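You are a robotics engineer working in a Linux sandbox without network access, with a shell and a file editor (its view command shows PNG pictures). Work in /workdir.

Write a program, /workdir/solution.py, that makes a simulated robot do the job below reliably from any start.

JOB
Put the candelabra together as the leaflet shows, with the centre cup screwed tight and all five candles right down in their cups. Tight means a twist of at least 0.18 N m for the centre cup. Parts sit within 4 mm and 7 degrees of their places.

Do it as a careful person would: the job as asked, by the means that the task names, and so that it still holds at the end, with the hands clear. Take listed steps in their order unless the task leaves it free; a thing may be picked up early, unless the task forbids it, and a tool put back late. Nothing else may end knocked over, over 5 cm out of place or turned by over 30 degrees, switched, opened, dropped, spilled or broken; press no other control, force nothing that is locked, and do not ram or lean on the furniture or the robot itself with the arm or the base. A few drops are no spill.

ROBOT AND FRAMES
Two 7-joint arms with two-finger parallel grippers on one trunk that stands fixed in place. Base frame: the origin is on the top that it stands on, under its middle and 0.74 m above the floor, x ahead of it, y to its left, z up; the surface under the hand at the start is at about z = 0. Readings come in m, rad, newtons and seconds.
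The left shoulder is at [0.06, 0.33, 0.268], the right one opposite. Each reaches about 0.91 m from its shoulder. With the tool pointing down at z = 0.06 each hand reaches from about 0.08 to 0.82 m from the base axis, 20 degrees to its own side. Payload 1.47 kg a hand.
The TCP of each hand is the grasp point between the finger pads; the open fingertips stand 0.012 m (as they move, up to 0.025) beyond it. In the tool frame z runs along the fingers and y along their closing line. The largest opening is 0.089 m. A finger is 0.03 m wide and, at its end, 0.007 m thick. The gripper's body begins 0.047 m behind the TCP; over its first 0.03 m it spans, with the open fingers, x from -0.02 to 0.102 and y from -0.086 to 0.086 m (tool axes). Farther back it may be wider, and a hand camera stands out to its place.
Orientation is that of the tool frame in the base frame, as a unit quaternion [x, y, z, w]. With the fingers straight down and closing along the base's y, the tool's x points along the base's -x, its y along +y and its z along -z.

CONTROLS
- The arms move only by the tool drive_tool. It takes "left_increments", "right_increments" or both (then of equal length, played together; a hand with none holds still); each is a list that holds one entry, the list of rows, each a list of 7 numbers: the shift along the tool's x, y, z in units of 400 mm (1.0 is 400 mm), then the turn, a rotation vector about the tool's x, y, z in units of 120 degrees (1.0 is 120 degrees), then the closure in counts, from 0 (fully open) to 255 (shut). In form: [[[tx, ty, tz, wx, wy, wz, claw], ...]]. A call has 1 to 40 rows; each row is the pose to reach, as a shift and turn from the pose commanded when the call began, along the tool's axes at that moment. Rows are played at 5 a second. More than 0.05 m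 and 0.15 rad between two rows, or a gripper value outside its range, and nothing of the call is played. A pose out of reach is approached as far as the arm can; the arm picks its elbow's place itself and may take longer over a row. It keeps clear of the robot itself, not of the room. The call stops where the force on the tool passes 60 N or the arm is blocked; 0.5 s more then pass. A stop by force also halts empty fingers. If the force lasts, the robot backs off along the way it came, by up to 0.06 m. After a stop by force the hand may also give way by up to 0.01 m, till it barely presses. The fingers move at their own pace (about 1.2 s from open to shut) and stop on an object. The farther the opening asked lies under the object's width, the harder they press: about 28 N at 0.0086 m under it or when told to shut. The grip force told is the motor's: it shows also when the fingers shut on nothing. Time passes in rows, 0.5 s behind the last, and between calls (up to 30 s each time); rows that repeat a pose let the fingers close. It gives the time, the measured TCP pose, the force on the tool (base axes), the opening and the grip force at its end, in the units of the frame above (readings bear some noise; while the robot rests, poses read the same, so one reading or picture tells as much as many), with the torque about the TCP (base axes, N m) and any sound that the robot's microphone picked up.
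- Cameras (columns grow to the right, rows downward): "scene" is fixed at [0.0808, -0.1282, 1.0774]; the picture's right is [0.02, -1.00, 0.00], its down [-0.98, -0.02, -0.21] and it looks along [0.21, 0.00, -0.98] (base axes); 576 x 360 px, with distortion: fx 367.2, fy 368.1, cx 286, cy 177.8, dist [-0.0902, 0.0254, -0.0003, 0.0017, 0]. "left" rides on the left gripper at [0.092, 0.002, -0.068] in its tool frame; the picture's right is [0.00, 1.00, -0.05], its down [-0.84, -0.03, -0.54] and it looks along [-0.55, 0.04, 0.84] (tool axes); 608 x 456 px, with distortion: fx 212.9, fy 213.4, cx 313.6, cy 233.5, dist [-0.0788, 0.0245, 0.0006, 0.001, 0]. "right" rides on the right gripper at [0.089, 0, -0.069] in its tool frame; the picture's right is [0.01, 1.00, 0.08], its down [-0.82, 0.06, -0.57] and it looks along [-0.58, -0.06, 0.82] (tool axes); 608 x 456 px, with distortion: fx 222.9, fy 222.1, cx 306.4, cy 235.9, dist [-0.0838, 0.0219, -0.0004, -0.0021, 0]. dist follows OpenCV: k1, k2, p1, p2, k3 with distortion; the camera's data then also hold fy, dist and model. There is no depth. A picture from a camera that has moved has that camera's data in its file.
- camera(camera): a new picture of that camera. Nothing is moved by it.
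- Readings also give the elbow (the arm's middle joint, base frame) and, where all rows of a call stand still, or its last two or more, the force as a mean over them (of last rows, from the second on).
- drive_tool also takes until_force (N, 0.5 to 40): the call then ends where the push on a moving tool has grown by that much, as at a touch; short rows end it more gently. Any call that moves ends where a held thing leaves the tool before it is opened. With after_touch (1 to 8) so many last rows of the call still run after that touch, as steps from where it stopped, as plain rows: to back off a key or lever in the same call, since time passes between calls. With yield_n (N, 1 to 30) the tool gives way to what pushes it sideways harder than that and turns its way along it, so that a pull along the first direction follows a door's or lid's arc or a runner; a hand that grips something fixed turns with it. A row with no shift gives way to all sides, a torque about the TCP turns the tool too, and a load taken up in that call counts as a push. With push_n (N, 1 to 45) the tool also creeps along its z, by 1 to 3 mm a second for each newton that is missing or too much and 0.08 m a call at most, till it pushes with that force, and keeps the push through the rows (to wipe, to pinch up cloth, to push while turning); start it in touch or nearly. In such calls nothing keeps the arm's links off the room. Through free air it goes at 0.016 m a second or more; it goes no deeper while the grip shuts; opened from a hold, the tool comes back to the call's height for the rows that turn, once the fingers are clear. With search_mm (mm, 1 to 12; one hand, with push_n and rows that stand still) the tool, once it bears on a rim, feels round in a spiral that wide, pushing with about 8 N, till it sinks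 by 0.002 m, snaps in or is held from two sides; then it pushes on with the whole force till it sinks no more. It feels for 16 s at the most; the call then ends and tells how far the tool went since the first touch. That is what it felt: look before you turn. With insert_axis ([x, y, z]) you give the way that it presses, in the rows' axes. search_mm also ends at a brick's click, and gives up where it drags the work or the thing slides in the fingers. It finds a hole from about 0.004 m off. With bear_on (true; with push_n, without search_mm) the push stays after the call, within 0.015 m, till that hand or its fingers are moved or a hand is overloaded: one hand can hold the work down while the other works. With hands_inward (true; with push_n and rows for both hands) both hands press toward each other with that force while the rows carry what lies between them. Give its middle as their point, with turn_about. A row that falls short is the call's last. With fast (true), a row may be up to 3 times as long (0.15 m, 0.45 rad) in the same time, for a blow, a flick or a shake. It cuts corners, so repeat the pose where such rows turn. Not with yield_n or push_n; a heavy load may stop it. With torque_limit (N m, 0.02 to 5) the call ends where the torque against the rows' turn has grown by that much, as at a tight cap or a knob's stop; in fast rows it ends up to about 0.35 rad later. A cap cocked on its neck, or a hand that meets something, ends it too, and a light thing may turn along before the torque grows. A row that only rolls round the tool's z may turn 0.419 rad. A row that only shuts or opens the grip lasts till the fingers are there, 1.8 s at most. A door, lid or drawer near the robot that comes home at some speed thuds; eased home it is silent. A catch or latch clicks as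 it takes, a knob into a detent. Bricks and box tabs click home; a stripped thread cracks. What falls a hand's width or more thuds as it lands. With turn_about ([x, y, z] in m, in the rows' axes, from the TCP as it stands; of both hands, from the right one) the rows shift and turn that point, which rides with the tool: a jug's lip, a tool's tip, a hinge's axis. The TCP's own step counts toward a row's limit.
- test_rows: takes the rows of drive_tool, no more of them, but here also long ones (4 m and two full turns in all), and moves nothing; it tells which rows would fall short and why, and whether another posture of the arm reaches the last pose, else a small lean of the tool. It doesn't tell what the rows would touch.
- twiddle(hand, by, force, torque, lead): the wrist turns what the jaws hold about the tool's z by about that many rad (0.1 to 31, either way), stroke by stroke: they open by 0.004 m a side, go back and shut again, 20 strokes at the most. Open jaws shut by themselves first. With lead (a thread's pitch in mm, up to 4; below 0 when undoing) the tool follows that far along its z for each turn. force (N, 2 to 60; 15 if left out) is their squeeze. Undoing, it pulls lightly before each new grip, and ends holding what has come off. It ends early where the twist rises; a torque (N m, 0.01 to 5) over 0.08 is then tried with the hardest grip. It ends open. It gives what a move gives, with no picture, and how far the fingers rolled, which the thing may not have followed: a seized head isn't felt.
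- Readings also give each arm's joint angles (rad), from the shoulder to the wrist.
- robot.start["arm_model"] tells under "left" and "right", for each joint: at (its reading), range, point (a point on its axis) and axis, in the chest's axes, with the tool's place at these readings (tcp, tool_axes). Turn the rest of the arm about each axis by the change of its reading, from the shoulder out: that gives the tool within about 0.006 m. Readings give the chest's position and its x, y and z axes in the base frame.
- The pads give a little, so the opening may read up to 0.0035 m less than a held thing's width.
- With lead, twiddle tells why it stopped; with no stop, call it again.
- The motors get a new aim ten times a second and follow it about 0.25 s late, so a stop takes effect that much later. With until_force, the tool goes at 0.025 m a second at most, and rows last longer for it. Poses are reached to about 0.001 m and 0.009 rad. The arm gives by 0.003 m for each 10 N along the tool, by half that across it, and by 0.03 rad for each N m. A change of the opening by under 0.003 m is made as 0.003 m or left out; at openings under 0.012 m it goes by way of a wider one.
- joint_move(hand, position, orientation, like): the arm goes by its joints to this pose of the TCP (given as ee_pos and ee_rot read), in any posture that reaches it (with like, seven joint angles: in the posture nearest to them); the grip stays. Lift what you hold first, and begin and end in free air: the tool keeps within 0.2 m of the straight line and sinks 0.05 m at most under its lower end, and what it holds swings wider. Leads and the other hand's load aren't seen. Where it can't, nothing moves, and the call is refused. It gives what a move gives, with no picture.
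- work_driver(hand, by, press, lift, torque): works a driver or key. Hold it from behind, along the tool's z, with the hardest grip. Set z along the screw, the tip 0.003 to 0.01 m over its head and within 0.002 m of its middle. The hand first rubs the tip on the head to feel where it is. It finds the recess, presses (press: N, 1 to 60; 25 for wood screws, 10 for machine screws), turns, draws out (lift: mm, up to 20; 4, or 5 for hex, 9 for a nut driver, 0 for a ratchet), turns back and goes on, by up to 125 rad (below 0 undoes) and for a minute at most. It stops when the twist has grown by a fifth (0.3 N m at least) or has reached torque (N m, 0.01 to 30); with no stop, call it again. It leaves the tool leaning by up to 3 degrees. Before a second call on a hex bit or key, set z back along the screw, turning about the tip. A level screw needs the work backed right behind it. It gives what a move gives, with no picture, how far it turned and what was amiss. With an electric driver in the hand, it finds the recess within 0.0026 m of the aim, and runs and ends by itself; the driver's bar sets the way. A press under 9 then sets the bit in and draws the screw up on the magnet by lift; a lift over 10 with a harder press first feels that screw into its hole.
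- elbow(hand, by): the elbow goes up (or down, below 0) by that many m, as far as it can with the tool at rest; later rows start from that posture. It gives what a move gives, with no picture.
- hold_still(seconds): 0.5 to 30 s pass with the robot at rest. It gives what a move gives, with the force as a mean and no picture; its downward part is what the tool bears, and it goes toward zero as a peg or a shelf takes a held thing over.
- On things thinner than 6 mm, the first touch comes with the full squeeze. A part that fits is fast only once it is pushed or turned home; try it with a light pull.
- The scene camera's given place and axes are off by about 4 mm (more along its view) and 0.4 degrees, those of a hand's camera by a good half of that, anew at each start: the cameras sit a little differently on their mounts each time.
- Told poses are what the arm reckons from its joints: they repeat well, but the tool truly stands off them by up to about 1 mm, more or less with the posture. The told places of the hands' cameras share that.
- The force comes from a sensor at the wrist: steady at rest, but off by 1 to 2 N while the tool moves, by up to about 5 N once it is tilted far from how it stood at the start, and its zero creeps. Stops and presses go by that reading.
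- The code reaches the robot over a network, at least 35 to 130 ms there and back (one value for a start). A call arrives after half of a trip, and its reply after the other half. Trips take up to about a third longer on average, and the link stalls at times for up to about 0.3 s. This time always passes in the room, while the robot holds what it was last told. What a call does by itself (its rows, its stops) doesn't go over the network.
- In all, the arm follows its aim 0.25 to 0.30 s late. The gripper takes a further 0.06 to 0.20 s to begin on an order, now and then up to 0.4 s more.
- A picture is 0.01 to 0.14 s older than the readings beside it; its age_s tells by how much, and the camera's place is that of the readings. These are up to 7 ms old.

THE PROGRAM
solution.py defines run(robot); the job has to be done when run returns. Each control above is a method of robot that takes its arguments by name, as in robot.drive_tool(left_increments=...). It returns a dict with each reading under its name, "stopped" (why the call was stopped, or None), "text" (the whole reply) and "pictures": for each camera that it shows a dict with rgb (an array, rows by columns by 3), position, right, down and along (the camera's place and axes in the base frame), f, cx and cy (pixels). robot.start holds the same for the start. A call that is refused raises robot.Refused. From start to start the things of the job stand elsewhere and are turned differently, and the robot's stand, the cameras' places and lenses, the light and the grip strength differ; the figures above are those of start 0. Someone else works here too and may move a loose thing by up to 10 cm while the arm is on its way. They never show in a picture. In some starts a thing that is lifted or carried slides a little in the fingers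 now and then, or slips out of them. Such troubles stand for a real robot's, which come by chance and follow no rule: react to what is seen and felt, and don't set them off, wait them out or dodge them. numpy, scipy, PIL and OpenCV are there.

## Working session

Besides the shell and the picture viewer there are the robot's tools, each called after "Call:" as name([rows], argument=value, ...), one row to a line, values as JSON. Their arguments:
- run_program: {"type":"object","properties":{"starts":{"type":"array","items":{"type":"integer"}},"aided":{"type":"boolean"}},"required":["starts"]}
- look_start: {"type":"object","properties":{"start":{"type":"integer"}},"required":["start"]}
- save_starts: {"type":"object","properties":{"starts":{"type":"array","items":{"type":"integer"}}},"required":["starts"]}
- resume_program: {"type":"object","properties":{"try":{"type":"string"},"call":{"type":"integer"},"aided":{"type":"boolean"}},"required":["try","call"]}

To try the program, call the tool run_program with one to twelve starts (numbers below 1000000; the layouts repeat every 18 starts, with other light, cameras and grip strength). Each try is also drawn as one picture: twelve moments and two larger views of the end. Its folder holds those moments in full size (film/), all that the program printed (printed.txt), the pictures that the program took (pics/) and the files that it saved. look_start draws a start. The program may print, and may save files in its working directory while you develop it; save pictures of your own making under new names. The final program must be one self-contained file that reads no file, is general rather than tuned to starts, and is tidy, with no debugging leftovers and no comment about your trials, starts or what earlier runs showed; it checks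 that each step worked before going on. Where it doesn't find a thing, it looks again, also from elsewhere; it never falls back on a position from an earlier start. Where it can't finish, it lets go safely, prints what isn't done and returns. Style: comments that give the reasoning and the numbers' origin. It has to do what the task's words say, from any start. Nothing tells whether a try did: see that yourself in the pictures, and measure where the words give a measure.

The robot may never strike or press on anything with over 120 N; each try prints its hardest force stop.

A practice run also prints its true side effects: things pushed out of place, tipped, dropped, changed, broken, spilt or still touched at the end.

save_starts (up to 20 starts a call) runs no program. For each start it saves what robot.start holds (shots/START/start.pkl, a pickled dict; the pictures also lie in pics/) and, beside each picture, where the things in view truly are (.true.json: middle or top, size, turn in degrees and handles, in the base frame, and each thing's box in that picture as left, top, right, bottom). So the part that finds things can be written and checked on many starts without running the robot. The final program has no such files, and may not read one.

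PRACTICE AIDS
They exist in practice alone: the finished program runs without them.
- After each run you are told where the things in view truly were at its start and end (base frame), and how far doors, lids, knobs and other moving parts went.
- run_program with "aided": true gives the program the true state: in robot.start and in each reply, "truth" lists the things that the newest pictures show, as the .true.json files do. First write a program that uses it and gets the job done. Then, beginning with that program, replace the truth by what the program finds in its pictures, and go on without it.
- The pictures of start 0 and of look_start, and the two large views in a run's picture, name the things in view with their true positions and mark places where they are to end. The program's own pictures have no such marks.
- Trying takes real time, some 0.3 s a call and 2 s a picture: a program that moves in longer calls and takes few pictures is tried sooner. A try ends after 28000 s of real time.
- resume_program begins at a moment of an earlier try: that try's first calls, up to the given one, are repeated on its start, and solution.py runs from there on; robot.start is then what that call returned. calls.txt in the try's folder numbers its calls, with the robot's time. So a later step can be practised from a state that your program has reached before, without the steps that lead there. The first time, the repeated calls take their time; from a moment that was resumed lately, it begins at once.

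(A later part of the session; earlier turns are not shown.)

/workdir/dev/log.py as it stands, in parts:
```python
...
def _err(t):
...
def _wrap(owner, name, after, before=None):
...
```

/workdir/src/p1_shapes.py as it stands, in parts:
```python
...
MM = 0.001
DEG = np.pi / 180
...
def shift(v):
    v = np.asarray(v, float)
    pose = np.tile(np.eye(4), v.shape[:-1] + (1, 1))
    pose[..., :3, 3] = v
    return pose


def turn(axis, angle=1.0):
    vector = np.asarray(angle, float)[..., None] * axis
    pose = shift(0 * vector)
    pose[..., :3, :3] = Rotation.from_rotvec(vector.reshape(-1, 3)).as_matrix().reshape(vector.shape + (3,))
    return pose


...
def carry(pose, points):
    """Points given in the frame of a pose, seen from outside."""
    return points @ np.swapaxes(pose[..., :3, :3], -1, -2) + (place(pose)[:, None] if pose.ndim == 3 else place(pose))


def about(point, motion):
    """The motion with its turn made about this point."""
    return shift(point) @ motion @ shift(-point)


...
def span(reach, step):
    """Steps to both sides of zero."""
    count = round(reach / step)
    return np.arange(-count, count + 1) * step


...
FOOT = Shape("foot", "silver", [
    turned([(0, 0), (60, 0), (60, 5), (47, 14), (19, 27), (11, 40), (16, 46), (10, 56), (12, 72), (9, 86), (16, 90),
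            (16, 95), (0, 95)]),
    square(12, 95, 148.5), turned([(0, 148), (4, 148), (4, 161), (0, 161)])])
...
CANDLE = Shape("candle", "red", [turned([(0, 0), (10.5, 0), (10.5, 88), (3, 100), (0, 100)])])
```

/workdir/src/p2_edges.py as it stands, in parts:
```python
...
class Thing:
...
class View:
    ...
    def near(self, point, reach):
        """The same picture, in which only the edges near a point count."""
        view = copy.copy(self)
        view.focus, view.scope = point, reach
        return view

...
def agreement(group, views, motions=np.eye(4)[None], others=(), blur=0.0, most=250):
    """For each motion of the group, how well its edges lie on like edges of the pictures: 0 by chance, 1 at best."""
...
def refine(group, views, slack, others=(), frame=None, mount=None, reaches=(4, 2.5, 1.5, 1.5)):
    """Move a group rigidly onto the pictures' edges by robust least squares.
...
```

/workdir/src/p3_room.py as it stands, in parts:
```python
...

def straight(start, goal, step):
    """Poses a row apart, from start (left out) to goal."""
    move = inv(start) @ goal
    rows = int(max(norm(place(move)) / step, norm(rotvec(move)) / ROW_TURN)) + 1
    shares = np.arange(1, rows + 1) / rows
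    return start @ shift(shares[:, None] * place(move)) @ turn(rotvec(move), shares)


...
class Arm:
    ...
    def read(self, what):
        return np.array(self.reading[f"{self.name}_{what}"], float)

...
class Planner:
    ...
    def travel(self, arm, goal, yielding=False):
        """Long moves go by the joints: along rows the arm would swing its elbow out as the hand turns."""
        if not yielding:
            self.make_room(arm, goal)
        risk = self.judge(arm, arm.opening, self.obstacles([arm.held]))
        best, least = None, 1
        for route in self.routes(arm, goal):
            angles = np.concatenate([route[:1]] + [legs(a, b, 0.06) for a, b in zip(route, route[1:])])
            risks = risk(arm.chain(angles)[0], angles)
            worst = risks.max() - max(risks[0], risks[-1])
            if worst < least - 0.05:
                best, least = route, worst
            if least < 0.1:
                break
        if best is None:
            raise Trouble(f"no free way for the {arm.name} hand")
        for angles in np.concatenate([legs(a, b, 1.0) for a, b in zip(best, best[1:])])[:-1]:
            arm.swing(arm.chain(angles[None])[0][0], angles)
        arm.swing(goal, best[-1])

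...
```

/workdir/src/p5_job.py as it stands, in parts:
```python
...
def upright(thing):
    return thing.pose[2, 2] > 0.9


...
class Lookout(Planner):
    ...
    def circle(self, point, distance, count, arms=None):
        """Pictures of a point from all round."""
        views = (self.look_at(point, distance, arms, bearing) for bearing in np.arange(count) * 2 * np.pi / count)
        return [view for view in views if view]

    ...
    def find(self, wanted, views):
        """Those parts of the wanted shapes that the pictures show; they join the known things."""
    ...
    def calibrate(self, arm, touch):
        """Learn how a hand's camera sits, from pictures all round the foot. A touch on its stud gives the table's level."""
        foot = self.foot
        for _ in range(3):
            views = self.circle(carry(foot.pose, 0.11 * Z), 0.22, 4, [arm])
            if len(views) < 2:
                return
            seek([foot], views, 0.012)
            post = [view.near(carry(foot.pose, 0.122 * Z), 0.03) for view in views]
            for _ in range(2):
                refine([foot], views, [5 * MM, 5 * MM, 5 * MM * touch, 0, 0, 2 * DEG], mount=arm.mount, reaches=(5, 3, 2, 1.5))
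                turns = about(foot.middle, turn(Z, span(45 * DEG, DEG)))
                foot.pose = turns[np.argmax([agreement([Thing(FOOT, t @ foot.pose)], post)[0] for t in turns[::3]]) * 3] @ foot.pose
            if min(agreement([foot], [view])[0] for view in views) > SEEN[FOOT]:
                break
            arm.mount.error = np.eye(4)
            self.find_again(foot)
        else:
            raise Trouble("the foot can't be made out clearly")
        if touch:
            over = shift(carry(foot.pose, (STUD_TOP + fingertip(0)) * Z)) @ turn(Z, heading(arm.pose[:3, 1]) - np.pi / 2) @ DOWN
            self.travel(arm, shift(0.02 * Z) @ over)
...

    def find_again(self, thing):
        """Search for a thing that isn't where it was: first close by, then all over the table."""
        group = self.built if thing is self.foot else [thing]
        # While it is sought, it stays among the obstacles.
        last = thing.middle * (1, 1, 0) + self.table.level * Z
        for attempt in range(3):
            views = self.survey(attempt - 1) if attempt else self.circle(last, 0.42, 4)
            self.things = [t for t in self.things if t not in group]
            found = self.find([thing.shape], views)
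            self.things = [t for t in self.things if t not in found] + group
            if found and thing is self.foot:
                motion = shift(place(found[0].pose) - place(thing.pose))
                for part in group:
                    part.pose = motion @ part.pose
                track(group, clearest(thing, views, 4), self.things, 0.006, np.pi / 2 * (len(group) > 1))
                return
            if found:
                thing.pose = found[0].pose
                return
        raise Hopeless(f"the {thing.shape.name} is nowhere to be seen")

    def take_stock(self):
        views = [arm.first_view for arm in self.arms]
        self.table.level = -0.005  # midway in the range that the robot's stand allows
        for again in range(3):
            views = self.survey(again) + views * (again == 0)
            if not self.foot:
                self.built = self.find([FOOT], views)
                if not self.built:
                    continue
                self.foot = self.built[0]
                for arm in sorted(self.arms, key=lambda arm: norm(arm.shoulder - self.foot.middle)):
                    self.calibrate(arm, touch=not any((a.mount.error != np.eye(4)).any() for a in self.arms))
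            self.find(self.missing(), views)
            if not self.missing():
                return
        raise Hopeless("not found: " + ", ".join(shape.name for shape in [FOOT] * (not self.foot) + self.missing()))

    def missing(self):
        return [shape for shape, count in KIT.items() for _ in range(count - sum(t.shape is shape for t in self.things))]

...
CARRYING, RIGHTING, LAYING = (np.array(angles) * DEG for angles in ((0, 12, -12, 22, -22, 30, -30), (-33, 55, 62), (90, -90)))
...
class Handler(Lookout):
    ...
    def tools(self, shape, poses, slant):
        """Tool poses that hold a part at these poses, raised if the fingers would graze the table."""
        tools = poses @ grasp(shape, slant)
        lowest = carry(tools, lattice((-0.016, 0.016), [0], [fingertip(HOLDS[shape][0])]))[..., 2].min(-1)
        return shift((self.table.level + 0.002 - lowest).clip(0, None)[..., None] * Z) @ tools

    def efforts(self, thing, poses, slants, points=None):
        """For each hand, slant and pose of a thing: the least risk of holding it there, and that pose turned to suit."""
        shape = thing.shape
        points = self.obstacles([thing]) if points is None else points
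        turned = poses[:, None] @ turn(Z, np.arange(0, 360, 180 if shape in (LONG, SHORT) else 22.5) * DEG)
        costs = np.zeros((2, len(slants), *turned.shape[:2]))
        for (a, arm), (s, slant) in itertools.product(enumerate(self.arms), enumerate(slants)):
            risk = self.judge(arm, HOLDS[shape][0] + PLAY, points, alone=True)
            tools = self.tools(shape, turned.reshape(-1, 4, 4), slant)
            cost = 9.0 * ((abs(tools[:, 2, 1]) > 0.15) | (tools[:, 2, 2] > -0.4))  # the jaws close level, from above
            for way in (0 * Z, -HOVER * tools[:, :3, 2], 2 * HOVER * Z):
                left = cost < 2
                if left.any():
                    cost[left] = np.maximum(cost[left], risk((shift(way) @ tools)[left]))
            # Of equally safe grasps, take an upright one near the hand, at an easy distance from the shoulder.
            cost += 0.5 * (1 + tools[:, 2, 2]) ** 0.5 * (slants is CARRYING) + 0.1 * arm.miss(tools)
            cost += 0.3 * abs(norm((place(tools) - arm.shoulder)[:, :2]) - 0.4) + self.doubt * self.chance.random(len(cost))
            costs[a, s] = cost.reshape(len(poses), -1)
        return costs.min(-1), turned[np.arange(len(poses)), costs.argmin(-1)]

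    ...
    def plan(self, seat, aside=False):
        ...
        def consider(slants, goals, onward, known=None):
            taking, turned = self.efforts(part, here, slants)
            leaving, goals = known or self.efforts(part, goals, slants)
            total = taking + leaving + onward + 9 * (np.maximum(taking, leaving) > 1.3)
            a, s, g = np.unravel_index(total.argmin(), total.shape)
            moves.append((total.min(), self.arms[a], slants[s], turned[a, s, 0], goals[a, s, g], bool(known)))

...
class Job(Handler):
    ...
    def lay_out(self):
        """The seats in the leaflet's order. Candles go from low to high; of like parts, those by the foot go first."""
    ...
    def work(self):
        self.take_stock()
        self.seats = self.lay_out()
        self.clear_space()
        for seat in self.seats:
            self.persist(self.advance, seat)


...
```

```bash
cd /workdir && cat dev/log.py dev/lib.py dev/build.sh; ls runs
```

```text
# ======================= development logging (not part of the final program) =======================
import pickle as _pk, time as _time
np.set_printoptions(suppress=True, precision=2, linewidth=220)
_LOG = {'views': [], 'calls': 0}
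def _save():
    _pk.dump(_LOG, open('log.pkl', 'wb'))
_look = Arm.look
def _look2(self):
    r = self.robot.camera(camera=self.name); p = r['pictures'][self.name]; _LOG['calls'] += 1
    v = View(p, self.mount, self.pose, self.opening); v.index = len(_LOG['views']); v.truth = r.get('truth')
    job = _LOG_JOB[0] if _LOG_JOB else None
    _LOG['views'].append(dict(cam=self.name, pic={k: x for k, x in p.items() if k != 'rgb'}, tool=self.pose, opening=self.opening, mount=self.mount.error.copy(),
        truth=r.get('truth'), call=_LOG['calls'], level=job.table.level if job else 0, things=[(t.shape.name, t.pose.copy(), t is self.held) for t in job.things] if job else []))
    print(f'  [{_LOG["calls"]}] look {v.index} {self.name}')
    return v
_LOG_JOB = []
Arm.look = _look2
def lean_and_yaw(pose):
    axis = np.cross(-Z, pose[:3, 2])
    lean = unit(axis) * np.arctan2(norm(axis), -pose[2, 2])
    return lean, heading((turn(-lean) @ pose @ DOWN)[:3, 0])
_note = Arm.note
def _note2(self, reading, aim=None):
    _LOG['calls'] += 1
    r = _note(self, reading, aim)
    import sys
    names = []; f = sys._getframe(1)
    while f and len(names) < 3:
        if not f.f_code.co_name.startswith('_') and f.f_code.co_name not in ('drive', 'swing', 'run', '<module>'): names.append(f.f_code.co_name)
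        f = f.f_back
    lean, yaw = lean_and_yaw(self.pose)
    extra = {k: v for k, v in reading.items() if not k.startswith(('left', 'right', 'chest')) and k not in ('text', 'pictures', 'truth', 'time', 'stopped')}
    print(f'    [{_LOG["calls"]}]', '<'.join(names), self.name[0], (place(self.pose) * 1000).round(1), 'e', ((place(self.pose) - place(self.aim)) * 1000).round(1), 'yaw %.1f lean %.1f' % (yaw / DEG, norm(lean) / DEG), 'F', self.read('ft_force'), 'M', self.read('moment'), 'op %.1f' % (self.opening * 1000),
          'q', self.read('joint angles').round(1), 't', reading['time'], ('STOP ' + r[:70]) if r else '', extra or '')
    return r
Arm.note = _note2
_tinit = Trouble.__init__
def _tinit2(self, *a):
    print('  TROUBLE', *a); _tinit(self, *a)
Trouble.__init__ = _tinit2
_pinit = Planner.__init__
def _pinit2(self, robot):
    _pinit(self, robot); _LOG_JOB[:] = [self]; _LOG['start'] = {k: v for k, v in robot.start.items() if k != 'pictures'}
Planner.__init__ = _pinit2
_NAMES = {'bead': 'spacer bead', 'candle': 'red candle', 'foot': 'candelabra foot'}
def _err(t):
    for e in _LOG['views'][::-1][:12]:
        c = [x for x in e['truth'] or [] if x['name'] == _NAMES.get(t.shape.name, t.shape.name)]
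        if c:
            x = min(c, key=lambda x: norm(t.middle - x['centre']))
            if norm(t.middle - x['centre']) > 0.03 and len(c) < KIT.get(t.shape, 1): continue
            s = 'err %s' % ((t.middle - x['centre']) * 1000).round(1)
            if t.shape in (LONG, SHORT, FOOT): s += ' yaw %.1f' % (wrap(heading(t.pose[:3, 0]) - x['yaw'] * DEG, np.pi / 2) / DEG)
            return s + ' tilt %.1f/%d' % (np.arccos(min(1, t.pose[2, 2])) / DEG, x['tilt'])
    return 'at %s tilt %.1f yaw %.1f' % ((t.middle * 1000).round(1), np.arccos(min(1, t.pose[2, 2])) / DEG, heading(t.pose[:3, 0]) / DEG)
def _wrap(owner, name, after, before=None):
    f = owner[name] if isinstance(owner, dict) else getattr(owner, name)
    def g(*a, **k):
        b = before(*a, **k) if before else None
        t = _time.process_time(); r = f(*a, **k)
        s = after(r, b, *a, **k)
        if s: print('*', name, s, '(%.1fs)' % (_time.process_time() - t))
        return r
    g.__code__ = g.__code__.replace(co_name='_g')
    owner.__setitem__(name, g) if isinstance(owner, dict) else setattr(owner, name, g)
import sys as _sys
_wrap(globals(), 'track', lambda r, b, g, *a, **k: None if _sys._getframe(2).f_code.co_name == 'identify' else '%s %.2f %s' % (g[0].shape.name, r, _err(g[0])))
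_wrap(globals(), 'candidates', lambda r, b, s, *a: '%s %s' % (s.name, [round(float(x[0]), 2) for x in r[:KIT.get(s, 1) + 3]]))
_wrap(Job, 'identify', lambda r, b, j, t: '%s %.2f %s' % (t.shape.name, r, _err(t)))
_wrap(Job, 'find', lambda r, b, *a: '; '.join(t.shape.name + ' ' + _err(t) for t in r))
_wrap(Job, 'calibrate', lambda r, b, j, arm, *a, **k: '%s mount %s %s level %.1f foot %s' % (arm.name, place(arm.mount.error) * 1000, rotvec(arm.mount.error) / DEG, j.table.level * 1000, _err(j.foot)))
_wrap(Job, 'rehearse', lambda r, b, j: str([round(float(x[0]), 2) for x in r]))
_wrap(Job, 'plan', lambda r, b, j, seat, *a: '#%s %s %s slant %.0f from %s to %s final %s' % ([s.part for s in j.seats].index(seat.part), seat.part.shape.name, r[0].name, r[1] / DEG, place(r[2]), place(r[3]), r[4]))
_wrap(Job, 'gauge', lambda r, b, j, seat, views: '%s rise %s agree %.2f %s' % (seat.part.shape.name, r and round(r * 1000, 1), agreement([seat.part], views, others=j.things)[0], _err(seat.part)))
_wrap(Job, 'sight_held', lambda r, b, j, arm, v: '%s agree %.2f moved %s %s %s' % (arm.held.shape.name, agreement([arm.held], [v])[0], ((carry(arm.grip, arm.held.shape.middle) - carry(b, arm.held.shape.middle)) * 1000).round(1), (rotvec(arm.grip @ inv(b)) / DEG).round(1), _err(arm.held)), lambda j, arm, v: arm.grip.copy())
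_wrap(Job, 'lower', lambda r, b, j, arm, seat, home: '%s %s calls %d off(tool) %s' % (seat.part.shape.name, r, _LOG['calls'] - b, (place(inv(home) @ arm.pose) * 1000).round(1)), lambda *a: _LOG['calls'])
_run = run
def run(robot):
    t = _time.process_time()
    try: _run(robot)
    finally:
        _save(); print(' ' * 3000); print('cpu', round(_time.process_time() - t), 'calls', _LOG['calls'], 'views', len(_LOG['views']))
import sys,glob,pickle,time,os
sys.path.insert(0,'/workdir/dev')
from util import load,sheet,grid
for f in sorted(glob.glob('/workdir/src/p*.py')): exec(compile(open(f).read(),f,'exec'))
np.set_printoptions(suppress=True,precision=2,linewidth=200)
BY={'long branch':LONG,'short branch':SHORT,'spacer bead':BEAD,'drip pan':PAN,'red candle':CANDLE,'centre cup':CUP,'candelabra foot':FOOT}
def view_of(f,mounts):
    p,d=load(f); c=d['cam']; s=d['state']; m=mounts.setdefault(c,Mount())
    if c=='scene': v=View(p,m)
    else:
        T=shift(s[c+'_ee_pos']); T[:3,:3]=Rotation.from_quat(s[c+'_ee_rot']).as_matrix()
        v=View(p,m,T,s[c+'_opening'])
    v.truth=d['reply'].get('truth'); v.cam=c; return v
def truth_things(tr):
    out=[]
    for t in tr:
        if t['name'] in BY:
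            s=BY[t['name']]; out.append(Thing(s,shift([*t['centre'][:2],t['foot_top_z'][0]])@turn(Z,t['yaw']*DEG)))
    return out
def overlay(v,group,others=(),size=600,pad=1.25,dots=True,gain=1.0):
    pts,tg=v.outline(group,others)
    if len(pts)==0: return np.zeros((size,size,3),np.uint8)
    uv=v.project(pts); c=(uv.min(0)+uv.max(0))/2; k=size/(pad*np.ptp(uv,axis=0).max()+4)
    M=np.array([[k,0,size/2-k*c[0]],[0,k,size/2-k*c[1]]])
    im=cv2.warpAffine(v.rgb,M,(size,size),flags=cv2.INTER_CUBIC)
    im=(255*(im/255.)**(0.75)).astype(np.uint8)
    if dots:
        for q in (uv-c)*k+size/2: cv2.circle(im,(int(q[0]*16),int(q[1]*16)),20,(0,255,255),-1,cv2.LINE_AA,4)
    return im
class FakeRobot:
    def __init__(s,start): s.start=start
    def camera(s,camera): return s.start
def start_of(i): return pickle.load(open(f'/workdir/shots/{i}/start.pkl','rb'))
SH={s.name:s for s in BY.values()}
def run_views(d,shared=True):
    L=pickle.load(open(d+'/log.pkl','rb')); fs=[f for f in sorted(glob.glob(d+'/pics/*.png'),key=lambda f:int(os.path.basename(f).split('_')[0])) if '/000_' not in f and 'scene' not in f]
    fs=fs[-len(L['views']):]
    assert len(fs)==len(L['views']),(len(fs),len(L['views']))
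    M={'left':Mount(),'right':Mount()}; V=[]
    for k,(f,e) in enumerate(zip(fs,L['views'])):
        m=M[e['cam']]
        if not shared: m=Mount(); m.error=e['mount']
        v=View(dict(e['pic'],rgb=cv2.imread(f)[:,:,::-1]),m,e['tool'],e['opening']); v.truth=e['truth']; v.cam=e['cam']; v.entry=e; v.index=k; V.append(v)
    return V,M,L
RUNS=[f'/workdir/runs/013_start{i}' for i in range(18,27)]+[f'/workdir/runs/014_start{i}' for i in range(27,36)]
def all_truth(V):
    out=[]
    for v in V:
        for t in v.truth or []:
            if not any(t['name']==o['name'] and norm(np.array(t['centre'])-o['centre'])<0.005 for o in out): out.append(t)
    return out
def true_level(tr): return [t['foot_top_z'][0] for t in tr if t['name']=='candelabra foot'][0]
#!/bin/bash
cd /workdir; cat src/p[1-9]*.py dev/log.py > solution.py; python3 -c "
import solution"
002_start1
003_start0
004_start5
005_start5
006_start5
007_start5
009_start0
009_start5
010_start0
011_start5
012_start5
013_start18
013_start19
013_start20
013_start21
013_start22
013_start23
013_start24
013_start25
013_start26
014_start27
014_start28
014_start29
014_start30
014_start31
014_start32
014_start33
014_start34
014_start35
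015_start4
```

```bash
cd /workdir && grep -n -E '^\*|TROUBLE|Not done' runs/015_start4/printed.txt | cut -c1-260 | head -90
```

```text
6:  TROUBLE no free way for the left hand
10:  TROUBLE the left arm did not get there: it found no way there; nothing moved
55:* candidates foot [0.54, 0.18, 0.1, 0.08] (0.6s)
56:* find foot err [ 0.  -1.5 -4. ] yaw 7.0 tilt 0.0/0 (1.5s)
70:* calibrate left mount [0.39 2.97 1.03] [0.22 0.15 0.14] level -0.6 foot err [-0.1 -0.   0.4] yaw 1.4 tilt 0.0/0 (2.5s)
83:* calibrate right mount [-1.09  1.48 -2.62] [ 0.48 -0.09 -0.05] level -0.6 foot err [0.4 0.3 0.4] yaw 3.0 tilt 0.0/0 (2.7s)
84:* candidates long branch [0.52, 0.14, 0.12, 0.1] (5.4s)
85:* candidates short branch [0.49, 0.13] (2.7s)
86:* candidates drip pan [0.8, 0.8, 0.79, 0.74, 0.63, 0.62, 0.61] (0.7s)
87:* candidates bead [0.78, 0.47] (0.8s)
88:* candidates candle [0.62, 0.6, 0.56, 0.54, 0.52, 0.34, 0.27, 0.27] (1.5s)
89:* candidates centre cup [0.54, 0.31, 0.21, 0.16] (4.6s)
96:* identify centre cup 0.70 err [-0.4 -0.1  0.9] tilt 0.0/0 (4.5s)
97:* find long branch err [ 0.5 -0.9  0.9] yaw -0.1 tilt 0.0/0; short branch err [-1.2  0.4  0.9] yaw -0.3 tilt 0.0/0; drip pan err [-1.3  1.3 -0.1] tilt 0.0/0; drip pan err [ 0.   0.3 -0.1] tilt 0.0/0; drip pan err [-1.  -1.  -0.1] tilt 0.0/0; drip pan err [ 
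100:* rehearse [0.24, nan, 0.11, nan, nan, nan, nan, nan, nan, nan, nan, nan, nan] (8.2s)
101:* rehearse [0.24, nan, 0.11, nan, nan, nan, nan, nan, nan, nan, nan, nan, nan] (7.9s)
102:* plan #0 long branch left slant 0 from [ 0.55  0.1  -0.  ] to [0.44 0.13 0.09] final True (0.1s)
109:* track long branch 0.70 err [-0.5 -0.   0.9] yaw 0.2 tilt 0.0/0 (0.2s)
117:* sight_held long branch agree 0.56 moved [-1.3 -0.2  0. ] [ 0.2  0.2 -0. ] err [0.  0.7 0.9] yaw -0.1 tilt 0.4/0 (0.3s)
118:* track foot 0.66 err [-0.1  0.1  0.4] yaw 3.0 tilt 0.0/0 (0.1s)
122:* lower long branch True calls 2 off(tool) [-1.2 -3.5  0.6] (0.0s)
126:* track foot 0.68 err [-0.1  0.7  0.4] yaw 1.0 tilt 0.0/0 (0.1s)
127:* gauge long branch rise 0.0 agree 0.55 err [-0.1  0.7  0.9] yaw -0.1 tilt 0.0/0 (0.3s)
128:* plan #1 bead left slant 0 from [ 0.56 -0.12 -0.  ] to [0.44 0.13 0.11] final True (0.2s)
134:* track bead 0.80 err [-1.7 -0.1  0.9] tilt 0.0/0 (0.1s)
138:  TROUBLE the left hand was held up
156:* candidates bead [0.75, 0.37] (0.7s)
157:* find bead err [-1.6  0.   0.9] tilt 0.0/0 (1.0s)
158:* plan #1 bead left slant 0 from [ 0.56 -0.11 -0.  ] to [0.44 0.13 0.11] final True (0.2s)
163:* track bead 0.73 err [-1.   1.3  0.9] tilt 0.0/0 (0.1s)
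171:* sight_held bead agree 0.72 moved [-2.1  0.5  0. ] [ 0.  -0.4  0. ] err [-0.7  1.6  0. ] tilt 0.1/0 (0.1s)
172:* track foot 0.61 err [ 0.1 -0.1  0.4] yaw 0.8 tilt 0.0/0 (0.7s)
176:* lower bead True calls 2 off(tool) [-0.9  0.2 -1. ] (0.0s)
180:* track foot 0.58 err [-0.2 -0.   0.4] yaw 0.7 tilt 0.0/0 (0.4s)
181:* gauge bead rise 0.6 agree 0.76 err [-0.2 -0.   0.9] tilt 0.0/0 (0.5s)
182:* plan #2 short branch left slant 0 from [ 0.32 -0.12 -0.  ] to [0.44 0.13 0.13] final True (0.1s)
188:* track short branch 0.64 err [-0.9 -0.6  0.9] yaw 0.3 tilt 0.0/0 (0.2s)
197:* sight_held short branch agree 0.56 moved [-0.3 -0.1 -1.3] [-0.1  0.5  0.1] err [-0.7 -0.1  1.7] yaw -0.0 tilt 0.6/0 (0.4s)
198:* track foot 0.56 err [ 0.1 -0.1  0.4] yaw 0.8 tilt 0.0/0 (0.7s)
202:* lower short branch True calls 2 off(tool) [ 2.4 -2.  -0.7] (0.0s)
206:* track foot 0.61 err [-0.3 -0.5  0.4] yaw 0.7 tilt 0.0/0 (0.3s)
207:* gauge short branch rise 0.8 agree 0.59 err [-0.3 -0.5  0.9] yaw -0.1 tilt 0.0/0 (0.4s)
208:* plan #3 centre cup left slant 0 from [ 0.29  0.12 -0.  ] to [0.44 0.13 0.15] final True (0.2s)
212:* track centre cup 0.00 err [ -8.7 -17.3   0.9] tilt 0.0/0 (0.0s)
213:  TROUBLE the centre cup is not where it was
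215:  TROUBLE the left hand was held up
226:* candidates centre cup [0.17, 0.16, 0.15, 0.15] (1.3s)
227:* identify centre cup 0.00 err [ -93.8 -420.4   -5.6] tilt 90.0/0 (0.3s)
228:* identify centre cup 0.00 err [ 163.1 -594.8   -5.6] tilt 90.0/0 (0.2s)
229:* identify centre cup 0.00 err [   7.6 -716.4   -5.6] tilt 90.0/0 (0.2s)
272:* candidates centre cup [0.23, 0.17, 0.17, 0.15] (8.0s)
273:* identify centre cup 0.00 err [-110.8 -429.    -5.6] tilt 90.0/0 (0.3s)
274:* identify centre cup 0.00 err [ -36.  -589.5    0.9] tilt 0.0/0 (0.3s)
275:* identify centre cup 0.00 err [-110.4  233.    -5.6] tilt 90.0/0 (0.2s)
316:* candidates centre cup [0.17, 0.14, 0.14, 0.13] (6.7s)
329:* identify centre cup 0.13 err [382.6 -96.9  -5.6] tilt 90.0/0 (4.5s)
330:Not done: the centre cup is nowhere to be seen
```

```bash
cd /workdir && sed -n '128,142p;203,218p' runs/015_start4/printed.txt | cut -c1-300
```

```text
* plan #1 bead left slant 0 from [ 0.56 -0.12 -0.  ] to [0.44 0.13 0.11] final True (0.2s)
    [103] open_to<pick<advance l [441.4 130.8 190.5] e [ 0.5 -0.9 -0.8] yaw 86.0 lean 0.3 F [ 0.1 -0.1  0.4] M [0.03 0.02 0.  ] op 57.6 q [ 0.4 -0.1  0.   2.2  0.   1.  -1.2] t 245.2  
    [104] travel<park<make_room r [ 276.4 -407.6  340.4] e [0.3 1.  0.4] yaw -108.6 lean 0.3 F [-0.1  0.1  0.1] M [-0.01 -0.01  0.  ] op 88.7 q [-0.3 -0.9 -0.   2.4  0.   1.6 -1.6] t 246.6  
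    [105] travel<pick<advance l [528.8   6.  166.6] e [0.4 0.1 0.3] yaw 144.3 lean 0.6 F [ 0.  -0.4  0.7] M [0.07 0.   0.02] op 57.6 q [ 0.6  0.4  0.   1.7 -0.   1.  -0. ] t 248.7  
    [106] travel<pick<advance l [ 561.1 -118.5   86.6] e [-0.2 -0.1 -0.3] yaw -157.6 lean 0.2 F [-0.1 -0.1  0.2] M [0.03 0.   0.  ] op 57.6 q [ 0.7  0.9 -0.   1.2  0.   1.1  1.1] t 250.8  
  [107] look 33 left
* track bead 0.80 err [-1.7 -0.1  0.9] tilt 0.0/0 (0.1s)
    [108] feel<pick<advance l [ 560.5 -117.9   26.8] e [ 0.2  0.2 -0.1] yaw -157.6 lean 0.2 F [ 0.1 -0.1  0.4] M [0.02 0.   0.  ] op 57.6 q [ 0.7  0.9 -0.   1.2  0.   1.   1.1] t 254.7  
    [109] open_to<pick<advance l [ 560.4 -117.9   27. ] e [0.1 0.2 0.1] yaw -157.6 lean 0.2 F [-0.1  0.1  0.7] M [0.03 0.01 0.01] op 36.4 q [ 0.7  0.9 -0.   1.2  0.   1.   1.1] t 256.7  
    [110] move<pick<advance l [ 559.9 -118.1   87.2] e [-0.4  0.   0.3] yaw -157.6 lean 0.0 F [ 0.  -0.7  0.6] M [0.11 0.01 0.  ] op 0.0 q [ 0.7  0.9 -0.   1.2  0.   1.1  1.1] t 258.0 STOP stopped in row 4 (left hand): the held thing left the tool; the comman {'stopped in row 4 (left hand)': 'the he
  TROUBLE the left hand was held up
    [111] move<free_hands<persist l [ 559.9 -118.3  148. ] e [ 0.  -0.2  0.8] yaw -157.6 lean 0.0 F [-0.2 -0.3  0.5] M [ 0.05 -0.02  0.01] op 0.0 q [ 0.7  0.8 -0.   1.1  0.   1.2  1.1] t 259.6  
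    [112] travel<look_at<<genexpr> l [ 612.7 -122.   314.3] e [ 0.  -0.2 -0.1] yaw 179.8 lean 19.8 F [ 0.2 -0.3  0.1] M [0.05 0.03 0.04] op 0.0 q [ 0.8  0.7 -0.   0.8 -0.2  1.3  0.8] t 260.9  
    [113] open_to<look_at<<genexpr> l [ 612.8 -122.   314.5] e [ 0.1 -0.2  0.1] yaw 179.9 lean 19.8 F [ 0.1 -0.2  0.3] M [0.03 0.02 0.02] op 88.7 q [ 0.8  0.7 -0.   0.8 -0.2  1.3  0.8] t 263.4  
  [114] look 34 left
    [161] open_to<let_go<advance l [442.2 133.8 159. ] e [-0.7  0.2 -0.2] yaw 174.8 lean 0.7 F [-0.1  0.1  0.1] M [ 0.   -0.01  0.01] op 52.4 q [ 0.4 -0.   0.   2.3  0.   0.9  0.4] t 368.6  
    [162] move<let_go<advance l [445.  132.3 228.7] e [ 1.3 -1.3 -0.5] yaw 175.8 lean 0.7 F [0.1 0.  0.2] M [0.01 0.01 0.01] op 52.4 q [ 0.4 -0.1  0.   2.2  0.   1.1  0.4] t 370.1  
  [163] look 45 left
* track foot 0.61 err [-0.3 -0.5  0.4] yaw 0.7 tilt 0.0/0 (0.3s)
* gauge short branch rise 0.8 agree 0.59 err [-0.3 -0.5  0.9] yaw -0.1 tilt 0.0/0 (0.4s)
* plan #3 centre cup left slant 0 from [ 0.29  0.12 -0.  ] to [0.44 0.13 0.15] final True (0.2s)
    [164] open_to<pick<advance l [445.  132.2 228.4] e [ 1.3 -1.4 -0.8] yaw 175.8 lean 0.7 F [0.  0.  0.3] M [0.02 0.   0.01] op 48.4 q [ 0.4 -0.1  0.   2.2  0.   1.1  0.4] t 371.8  
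    [165] travel<pick<advance l [293.2 121.4 121.4] e [0. 0. 0.] yaw -157.3 lean 0.8 F [ 3.5 -2.7 15.4] M [-0.06  0.07  0.1 ] op 52.7 q [ 0.7 -0.4  0.   2.8  0.   0.8  1.1] t 374.2  
  [166] look 46 left
* track centre cup 0.00 err [ -8.7 -17.3   0.9] tilt 0.0/0 (0.0s)
  TROUBLE the centre cup is not where it was
    [167] move<free_hands<persist l [290.  124.1 174.9] e [0. 0. 0.] yaw -157.6 lean 0.3 F [-1.2  0.3  4. ] M [ 0.05  0.05 -0.01] op 46.8 q [ 0.7 -0.5  0.   2.7  0.   1.   1.1] t 375.9 STOP stopped in row 4 (left hand): the held thing left the tool; the comman {'stopped in row 4 (left hand)': 'the h
  TROUBLE the left hand was held up
    [168] travel<look_at<<genexpr> l [383.6 121.7 314.2] e [-0.1  0.2  0.3] yaw 179.9 lean 0.2 F [-0.1 -0.2  0.4] M [ 0.06 -0.03  0.  ] op 49.1 q [ 0.6 -0.3 -0.   2.1  0.   1.3  0.6] t 377.4  
    [169] open_to<look_at<<genexpr> l [383.4 121.7 313.9] e [-0.3  0.2  0. ] yaw 180.0 lean 0.2 F [-0.1 -0.3  0.5] M [ 0.05 -0.02  0.01] op 88.7 q [ 0.6 -0.3 -0.   2.1  0.   1.3  0.6] t 379.0  
  [170] look 47 left
```

```bash
cd /workdir && python3 - <<'E'
import re
p='src/p3_room.py'; s=open(p).read()
s=s.replace("""            worst = risks.max() - max(risks[0], risks[-1])
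            if worst < least - 0.05:""","""            # A tight start or goal is no fault of the way; what counts is a risk that rises in between.
            worst = (risks - np.maximum(np.minimum.accumulate(risks), np.minimum.accumulate(risks[::-1])[::-1])).max()
            if worst < least - 0.05 and risks[-1] < TOO_RISKY:""")
s=s.replace("""def straight(start""","""TOO_RISKY = 1.3  # for a sum of such costs


def straight(start""")
open(p,'w').write(s)
p='src/p5_job.py'; s=open(p).read()
s=s.replace("cost += 0.5 * (1 + tools[:, 2, 2]) ** 0.5 * (slants is CARRYING)","cost += 0.35 * abs(slant) * (slants is CARRYING)")
s=s.replace("(np.maximum(taking, leaving) > 1.3)","(np.maximum(taking, leaving) > TOO_RISKY)")
s=s.replace("""            self.find(self.missing(), views)
""","""            for thing in self.find(self.missing(), views):
                if thing.shape is CANDLE and upright(thing):  # the holes of their block end 4 mm above the table
                    thing.pose = shift(4 * MM * Z) @ thing.pose
""")
s=s.replace("""            post = [view.near(carry(foot.pose, 0.122 * Z), 0.03) for view in views]
            for _ in range(2):
                refine([foot], views, [5 * MM, 5 * MM, 5 * MM * touch, 0, 0, 2 * DEG], mount=arm.mount, reaches=(5, 3, 2, 1.5))
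                turns = about(foot.middle, turn(Z, span(45 * DEG, DEG)))
                foot.pose = turns[np.argmax([agreement([Thing(FOOT, t @ foot.pose)], post)[0] for t in turns[::3]]) * 3] @ foot.pose
""","""            for _ in range(2):
                refine([foot], views, [5 * MM, 5 * MM, 5 * MM * touch, 0, 0, 0], mount=arm.mount, reaches=(5, 3, 2, 1.5))
                self.sight_post(views)
""")
s=s.replace("""    def find_again(self, thing):""","""    def sight_post(self, views):
        \"\"\"Find which way the foot's square post faces.\"\"\"
        post = [view.near(carry(self.foot.pose, 0.125 * Z), 0.03) for view in views]
        poses = self.foot.pose @ turn(Z, np.arange(-45, 45, 1.5) * DEG)
        scores = [agreement([Thing(FOOT, pose)], post)[0] for pose in poses]
        self.foot.pose = poses[ndimage.gaussian_filter1d(scores, 2, mode="wrap").argmax()]
        refine([self.foot], post, [0.5 * MM, 0.5 * MM, 0, 0, 0, 2 * DEG], reaches=(2, 1.5))

    def find_again(self, thing):""")
s=s.replace("""        self.seats = self.lay_out()
""","""        self.sight_post(self.circle(carry(self.foot.pose, 0.14 * Z), 0.14, 3))
        self.seats = self.lay_out()
""")
open(p,'w').write(s)
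p='dev/log.py'; s=open(p).read()
s=s.replace("_run = run\n","_wrap(Job, 'sight_post', lambda r, b, j, v: _err(j.foot))\n_run = run\n")
open(p,'w').write(s)
E
dev/build.sh
```

```text
(no output)
```

Call:
run_program(starts=[4], aided=true)

```text
start 4: the program ran to its end; ended at 286 s after 110 calls; force stops 0; side effects: none; picture: runs/016_start4/film.png
truly, at the start (base frame, m): long branch middle [0.546, 0.1, 0.02], turned 59.0 degrees; spacer bead middle [0.562, -0.118, 0.01], turned 119.0 degrees; short branch middle [0.322, -0.117, 0.02], turned -133.0 degrees; drip pan middle [0.519, 0.22, 0.005], turned 72.0 degrees; drip pan middle [0.279, 0.221, 0.005], turned -86.0 degrees; drip pan middle [0.667, 0.272, 0.005], turned -52.0 degrees; drip pan middle [0.548, 0.396, 0.005], turned -3.0 degrees; red candle middle [0.227, 0.103, 0.053], turned 32.0 degrees; red candle middle [0.181, 0.065, 0.053], turned -21.0 degrees; red candle middle [0.135, 0.027, 0.053], turned 121.0 degrees; red candle middle [0.242, 0.038, 0.053], turned -19.0 degrees; red candle middle [0.196, 0.0, 0.053], turned 37.0 degrees; centre cup middle [0.29, 0.125, 0.022], turned -122.0 degrees; candelabra foot middle [0.437, 0.132, 0.08], turned -97.0 degrees; candle holder block middle [0.2, 0.042, 0.011], turned -141.0 degrees; wax taper tin middle [0.326, -0.322, 0.065], turned -156.0 degrees
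truly, at the end (base frame, m): long branch middle [0.437, 0.133, 0.115], turned -93.0 degrees; spacer bead middle [0.437, 0.134, 0.121], turned 27.0 degrees; short branch middle [0.322, -0.117, 0.02], turned -133.0 degrees; drip pan middle [0.519, 0.22, 0.005], turned 72.0 degrees; drip pan middle [0.279, 0.221, 0.005], turned -86.0 degrees; drip pan middle [0.667, 0.272, 0.005], turned -52.0 degrees; drip pan middle [0.548, 0.396, 0.005], turned -3.0 degrees; red candle middle [0.227, 0.103, 0.053], turned 32.0 degrees; red candle middle [0.181, 0.065, 0.053], turned -21.0 degrees; red candle middle [0.135, 0.027, 0.053], turned 121.0 degrees; red candle middle [0.242, 0.038, 0.053], turned -19.0 degrees; red candle middle [0.196, 0.0, 0.053], turned 37.0 degrees; centre cup middle [0.29, 0.125, 0.022], turned -122.0 degrees; candelabra foot middle [0.437, 0.133, 0.08], turned -96.0 degrees; candle holder block middle [0.2, 0.042, 0.011], turned -141.0 degrees; leaflet middle [0.809, 0.094, 0.132], turned -142.0 degrees
                                                                                                                                                                                                                                                                                                                                                                                                                                                                                                                                                                                                                                                                                                                                                                                                                                                                                                                                                                                                                                                                                                                                                                                                                                                                                                                                                                                                               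                                                                                                                                                                                                                                                                                                                                                                                                                                                                                                                                                                                                                                                                                                                                                                                                                                                                                                                                                                                                                                                                                                                                                          
cpu 92 calls 110 views 30
```

```bash
cd /workdir; grep -n -E '^\*|TROUBLE|Not done' runs/016_start4/printed.txt | cut -c1-200 | head -90
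```

```text
6:  TROUBLE no free way for the left hand
7:  TROUBLE no free way for the left hand
8:  TROUBLE no free way for the left hand
9:  TROUBLE no free way for the left hand
10:  TROUBLE no free way for the left hand
11:  TROUBLE no free way for the left hand
12:  TROUBLE no free way for the left hand
13:  TROUBLE no free way for the left hand
14:  TROUBLE no free way for the left hand
15:  TROUBLE no free way for the left hand
18:  TROUBLE no free way for the left hand
19:  TROUBLE no free way for the left hand
26:  TROUBLE no free way for the left hand
27:  TROUBLE no free way for the left hand
28:  TROUBLE no free way for the left hand
29:  TROUBLE no free way for the left hand
30:  TROUBLE no free way for the left hand
31:  TROUBLE no free way for the left hand
35:  TROUBLE no free way for the left hand
48:* candidates foot [0.45, 0.23, 0.22] (0.3s)
49:* find foot err [ 1.5  3.  -4. ] yaw 7.0 tilt 0.0/0 (1.1s)
50:  TROUBLE no free way for the left hand
51:  TROUBLE no free way for the left hand
52:  TROUBLE no free way for the left hand
53:  TROUBLE no free way for the left hand
54:  TROUBLE no free way for the left hand
55:  TROUBLE no free way for the left hand
56:  TROUBLE no free way for the left hand
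57:  TROUBLE no free way for the left hand
58:* calibrate left mount [0. 0. 0.] [0. 0. 0.] level -5.0 foot err [ 1.5  3.  -4. ] yaw 7.0 tilt 0.0/0 (7.6s)
75:* sight_post err [ 0.4  0.4 -2.8] yaw 3.5 tilt 0.0/0 (0.8s)
76:* sight_post err [ 0.4  0.4 -2.8] yaw 2.8 tilt 0.0/0 (0.8s)
81:* calibrate right mount [-1.51  1.87 -2.54] [ 0.49  0.12 -0.41] level -0.3 foot err [0.3 0.3 0.7] yaw 2.6 tilt 0.0/0 (4.4s)
82:* candidates long branch [0.47, 0.15, 0.12] (3.4s)
83:* candidates short branch [0.55, 0.11] (2.2s)
84:* candidates drip pan [0.84, 0.81, 0.73, 0.72, 0.66, 0.63, 0.57] (0.6s)
85:* candidates bead [0.8, 0.54] (0.7s)
86:* candidates candle [0.67, 0.66, 0.64, 0.6, 0.55, 0.43, 0.39, 0.2] (1.7s)
87:* candidates centre cup [0.56, 0.32, 0.23, 0.19] (1.7s)
95:* identify centre cup 0.68 err [-0.5 -0.1  1.2] tilt 0.0/0 (3.6s)
96:* find long branch err [ 0.3 -0.6  1.2] yaw 1.2 tilt 0.0/0; short branch err [-0.3 -1.2  1.2] yaw -0.3 tilt 0.0/0; drip pan err [ 0.4 -2.   0.2] tilt 0.0/0; drip pan err [ 2.3 -1.   0.2] tilt 0.0/0
103:  TROUBLE no free way for the left hand
107:* sight_post err [0.2 0.3 0.7] yaw 4.1 tilt 0.0/0 (0.6s)
108:* rehearse [0.21, 0.08, 0.09, 0.45, 0.17, 0.08, 0.14, 0.1, 0.05, 0.12, 0.11, 0.15, 0.18] (7.7s)
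109:* rehearse [0.21, 0.08, 0.09, 0.78, 0.16, 0.08, 0.14, 0.1, 0.05, 0.12, 0.11, 0.15, 0.18] (7.5s)
110:* plan #0 long branch right slant 0 from [ 0.55  0.1  -0.  ] to [0.44 0.13 0.09] final True (0.1s)
116:* track long branch 0.74 err [-0.3 -0.5  1.2] yaw 0.6 tilt 0.0/0 (0.2s)
125:* sight_held long branch agree 0.68 moved [-0.8  0.5 -0. ] [-0.1  0.4 -0.5] err [-0.2  0.9  1.6] yaw 0.5 tilt 0.5/0 (0.3s)
126:* track foot 0.72 err [-0.3  0.2  0.7] yaw 4.1 tilt 0.0/0 (0.2s)
129:* lower long branch True calls 1 off(tool) [-0.1 -0.1 -1.2] (0.0s)
133:* track foot 0.70 err [0.2 0.7 0.7] yaw 3.1 tilt 0.0/0 (0.1s)
134:* gauge long branch rise -0.0 agree 0.65 err [0.2 0.7 1.2] yaw 0.2 tilt 0.0/0 (0.2s)
135:* plan #1 bead right slant 0 from [ 0.56 -0.12 -0.  ] to [0.44 0.13 0.11] final True (0.2s)
139:* track bead 0.89 err [-1.   0.3  1.2] tilt 0.0/0 (0.1s)
147:* sight_held bead agree 0.80 moved [-1.1  0.   0. ] [ 0. -0.  0.] err [-0.2  1.5  1.2] tilt 0.1/0 (0.1s)
148:* track foot 0.68 err [0.3 0.2 0.7] yaw 3.2 tilt 0.0/0 (0.5s)
152:* lower bead True calls 2 off(tool) [-3.8 -0.3  1.4] (0.0s)
156:* track foot 0.69 err [0.  0.9 0.7] yaw 3.8 tilt 0.0/0 (0.2s)
157:* gauge bead rise 1.1 agree 0.71 err [ 0.  -0.1  1.2] tilt 0.0/0 (0.3s)
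158:* plan #2 short branch left slant 0 from [ 0.32 -0.12 -0.  ] to [0.44 0.13 0.13] final True (0.1s)
160:  TROUBLE no free way for the left hand
162:* plan #2 short branch left slant 0 from [ 0.32 -0.12 -0.  ] to [0.44 0.13 0.13] final True (0.1s)
164:  TROUBLE no free way for the left hand
165:* plan #2 short branch left slant 0 from [ 0.32 -0.12 -0.  ] to [0.44 0.13 0.13] final True (0.1s)
167:  TROUBLE no free way for the left hand
168:* plan #2 short branch left slant 0 from [ 0.32 -0.12 -0.  ] to [0.44 0.13 0.13] final True (0.1s)
170:  TROUBLE no free way for the left hand
171:* plan #2 short branch left slant 0 from [ 0.32 -0.12 -0.  ] to [0.44 0.13 0.13] final True (0.1s)
173:  TROUBLE no free way for the left hand
174:* plan #2 short branch left slant 0 from [ 0.32 -0.12 -0.  ] to [0.44 0.13 0.13] final True (0.1s)
176:  TROUBLE no free way for the left hand
177:* plan #2 short branch left slant 0 from [ 0.32 -0.12 -0.  ] to [0.44 0.13 0.13] final True (0.1s)
179:  TROUBLE no free way for the left hand
180:* plan #2 short branch left slant 0 from [ 0.32 -0.12 -0.  ] to [0.44 0.13 0.13] final True (0.1s)
182:  TROUBLE no free way for the left hand
183:* plan #2 short branch left slant 0 from [ 0.32 -0.12 -0.  ] to [0.44 0.13 0.13] final True (0.1s)
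185:  TROUBLE no free way for the left hand
186:* plan #2 short branch left slant 0 from [ 0.32 -0.12 -0.  ] to [0.44 0.13 0.13] final True (0.1s)
188:  TROUBLE no free way for the left hand
189:Not done: no free way for the left hand
```

```bash
cd /workdir && sed -n 1,40p runs/016_start4/printed.txt | cut -c1-220; sed -n 1,14p runs/015_start4/printed.txt | cut -c1-220
```

```text
  [1] look 0 left
  [2] look 1 right
    [3] travel<look_at<survey r [528.1 -36.2 330.5] e [-0.   0.   0.3] yaw -134.8 lean 9.0 F [-0.1 -0.1  0. ] M [ 0.02 -0.01  0.01] op 88.7 q [ 0.6  0.4  0.1  1.3 -0.1  1.6 -0.2] t 3.8  
    [4] travel<look_at<survey r [580.9 -63.1 303.2] e [-0.1 -0.   0.5] yaw 89.9 lean 20.0 F [ 0.1 -0.1  0. ] M [0.02 0.03 0.01] op 88.7 q [ 0.6  0.6 -0.   1.  -0.3  1.7  2.1] t 7.1  
  [5] look 2 right
  TROUBLE no free way for the left hand
  TROUBLE no free way for the left hand
  TROUBLE no free way for the left hand
  TROUBLE no free way for the left hand
  TROUBLE no free way for the left hand
  TROUBLE no free way for the left hand
  TROUBLE no free way for the left hand
  TROUBLE no free way for the left hand
  TROUBLE no free way for the left hand
  TROUBLE no free way for the left hand
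    [6] travel<look_at<survey r [561.1 102.2 351.6] e [ 0.1  0.1 -0.9] yaw 150.1 lean 19.8 F [ 0.1 -0.1 -0.8] M [ 0.   -0.01  0.  ] op 88.7 q [ 0.8  0.8  0.   0.7 -0.4  1.7  1.3] t 16.6  
  [7] look 3 right
  TROUBLE no free way for the left hand
  TROUBLE no free way for the left hand
    [8] travel<park<make_room l [435.4 496.  350.3] e [ 0.2  0.  -0.2] yaw -4.2 lean 0.2 F [0.  0.2 0.2] M [-0.03 -0.01  0.  ] op 88.7 q [-0.4 -0.2 -0.   1.9 -0.   1.4  2.7] t 20.4  
    [9] travel<park<make_room l [435.4 496.5 350.3] e [ 0.2  0.4 -0.2] yaw -126.1 lean 0.1 F [-0.1  0.1  0.3] M [-0.02 -0.01 -0.01] op 88.7 q [-0.4 -0.2 -0.   1.9 -0.   1.4  0.5] t 23.5  
    [10] travel<park<make_room l [435.3 496.4 350.8] e [0.  0.4 0.3] yaw 112.3 lean 0.0 F [ 0.3 -0.1  0.4] M [0.02 0.03 0.  ] op 88.7 q [-0.4 -0.2 -0.   1.9 -0.   1.4 -1.6] t 26.7  
    [11] travel<park<make_room l [305.  535.7 340. ] e [-0.1 -0.1  0. ] yaw 128.6 lean 0.2 F [-0.1  0.4  0.2] M [-0.06 -0.01  0.  ] op 88.7 q [-0.7 -0.5 -0.   2.2 -0.   1.5 -1.6] t 28.0  
    [12] travel<look_at<survey r [380.8 112.3 352.3] e [-0.2 -0.2 -0.2] yaw 90.1 lean 20.0 F [-0.2 -0.4 -0.4] M [ 0.03 -0.02  0.01] op 88.7 q [ 1.1  0.7 -0.1  0.7 -0.2  2.   2.5] t 30.1  
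  [13] look 4 right
  TROUBLE no free way for the left hand
  TROUBLE no free way for the left hand
  TROUBLE no free way for the left hand
  TROUBLE no free way for the left hand
  TROUBLE no free way for the left hand
  TROUBLE no free way for the left hand
    [14] travel<look_at<survey r [327.2 128.  349. ] e [ 0.3 -0.3  0.4] yaw -119.3 lean 16.8 F [ 0.  -0.1  0. ] M [ 0.01  0.   -0.01] op 88.7 q [ 1.   0.5  0.   0.9 -0.   2.  -0. ] t 38.9  
    [15] travel<look_at<survey r [267.8 139.5 352.3] e [-0.2 -0.1 -0.2] yaw 30.1 lean 20.0 F [-0.2 -0.4 -0.1] M [ 0.04 -0.02 -0.01] op 88.7 q [ 1.   0.4  0.1  1.1  0.1  1.9 -2.5] t 42.5  
  [16] look 5 right
  TROUBLE no free way for the left hand
    [17] travel<look_at<survey l [222.  370.1 302.8] e [-0.4 -0.1  0.1] yaw 59.6 lean 19.8 F [0.1 0.3 0.3] M [-0.01 -0.01  0.  ] op 88.7 q [-0.5 -0.9  0.   2.5  0.2  1.8 -2.6] t 45.8  
  [18] look 6 left
    [19] travel<look_at<survey l [377.1 310.9 303. ] e [ 0.5 -0.1  0.3] yaw 89.7 lean 20.0 F [0.  0.1 0.6] M [ 0.02 -0.01  0.01] op 88.7 q [-0.2 -0.5 -0.   2.3  0.3  1.4 -1.8] t 47.9  
  [20] look 7 left
    [21] travel<look_at<survey l [560.3 297.4 302.4] e [ 0.2 -0.1 -0.3] yaw 150.0 lean 20.0 F [-0.2 -0.1  0. ] M [ 0.01 -0.05  0.01] op 88.7 q [-0.  -0.2  0.   2.1  0.2  0.9 -0.6] t 50.3  
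  [1] look 0 left
  [2] look 1 right
    [3] travel<look_at<survey r [528.1 -36.3 330.3] e [-0.  -0.1  0.1] yaw -134.7 lean 9.2 F [ 0.  -0.1 -0.1] M [0.02 0.   0.  ] op 88.7 q [ 0.6  0.4  0.   1.3 -0.1  1.6 -0.2] t 3.9  
    [4] travel<look_at<survey r [580.2 -63.  302.9] e [-0.8  0.1  0.2] yaw 90.0 lean 20.0 F [-0.5 -0.3 -0.2] M [ 0.04 -0.06  0.04] op 88.7 q [ 0.6  0.6 -0.   1.  -0.3  1.7  2.1] t 7.2  
  [5] look 2 right
  TROUBLE no free way for the left hand
    [6] travel<look_at<survey l [507.5 214.4 352.1] e [-0.1 -0.3 -0. ] yaw -135.7 lean 10.8 F [ 0.3 -0.2  0.9] M [ 0.04  0.04 -0.01] op 88.7 q [-0.1 -0.2  0.2  1.9  0.2  1.3  0.9] t 11.0  
    [7] travel<look_at<survey l [376.  -73.6 352.8] e [-0.6 -0.1  0.2] yaw 89.9 lean 20.0 F [-0.2  0.   0.3] M [ 0.02 -0.05  0.02] op 88.7 q [ 0.8 -0.1  0.   1.9  0.3  1.1 -0.9] t 13.9  
  [8] look 3 left
  TROUBLE the left arm did not get there: it found no way there; nothing moved
    [9] travel<look_at<survey l [235.9   2.7 350.3] e [-0.2 -0.1 -0.3] yaw 83.4 lean 18.3 F [-0.3  0.   0.4] M [ 0.02 -0.06  0.  ] op 88.7 q [ 0.9 -0.5 -0.   2.2  0.3  1.3 -0.9] t 16.0  
    [10] travel<look_at<survey l [236.    2.8 350.2] e [-0.1  0.  -0.4] yaw 40.3 lean 18.4 F [0.1 0.1 0.8] M [ 0.01 -0.02  0.  ] op 88.7 q [ 0.9 -0.5  0.   2.2  0.3  1.3 -1.6] t 17.6  
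    [11] travel<look_at<survey l [192.6 -77.7 353. ] e [0.  1.1 0.4] yaw 29.9 lean 20.1 F [-0.2  0.3  0.1] M [-0.03 -0.05  0.02] op 88.7 q [ 1.1 -0.2 -0.   1.9  0.4  1.4 -1.6] t 19.5  
  [12] look 4 left
```

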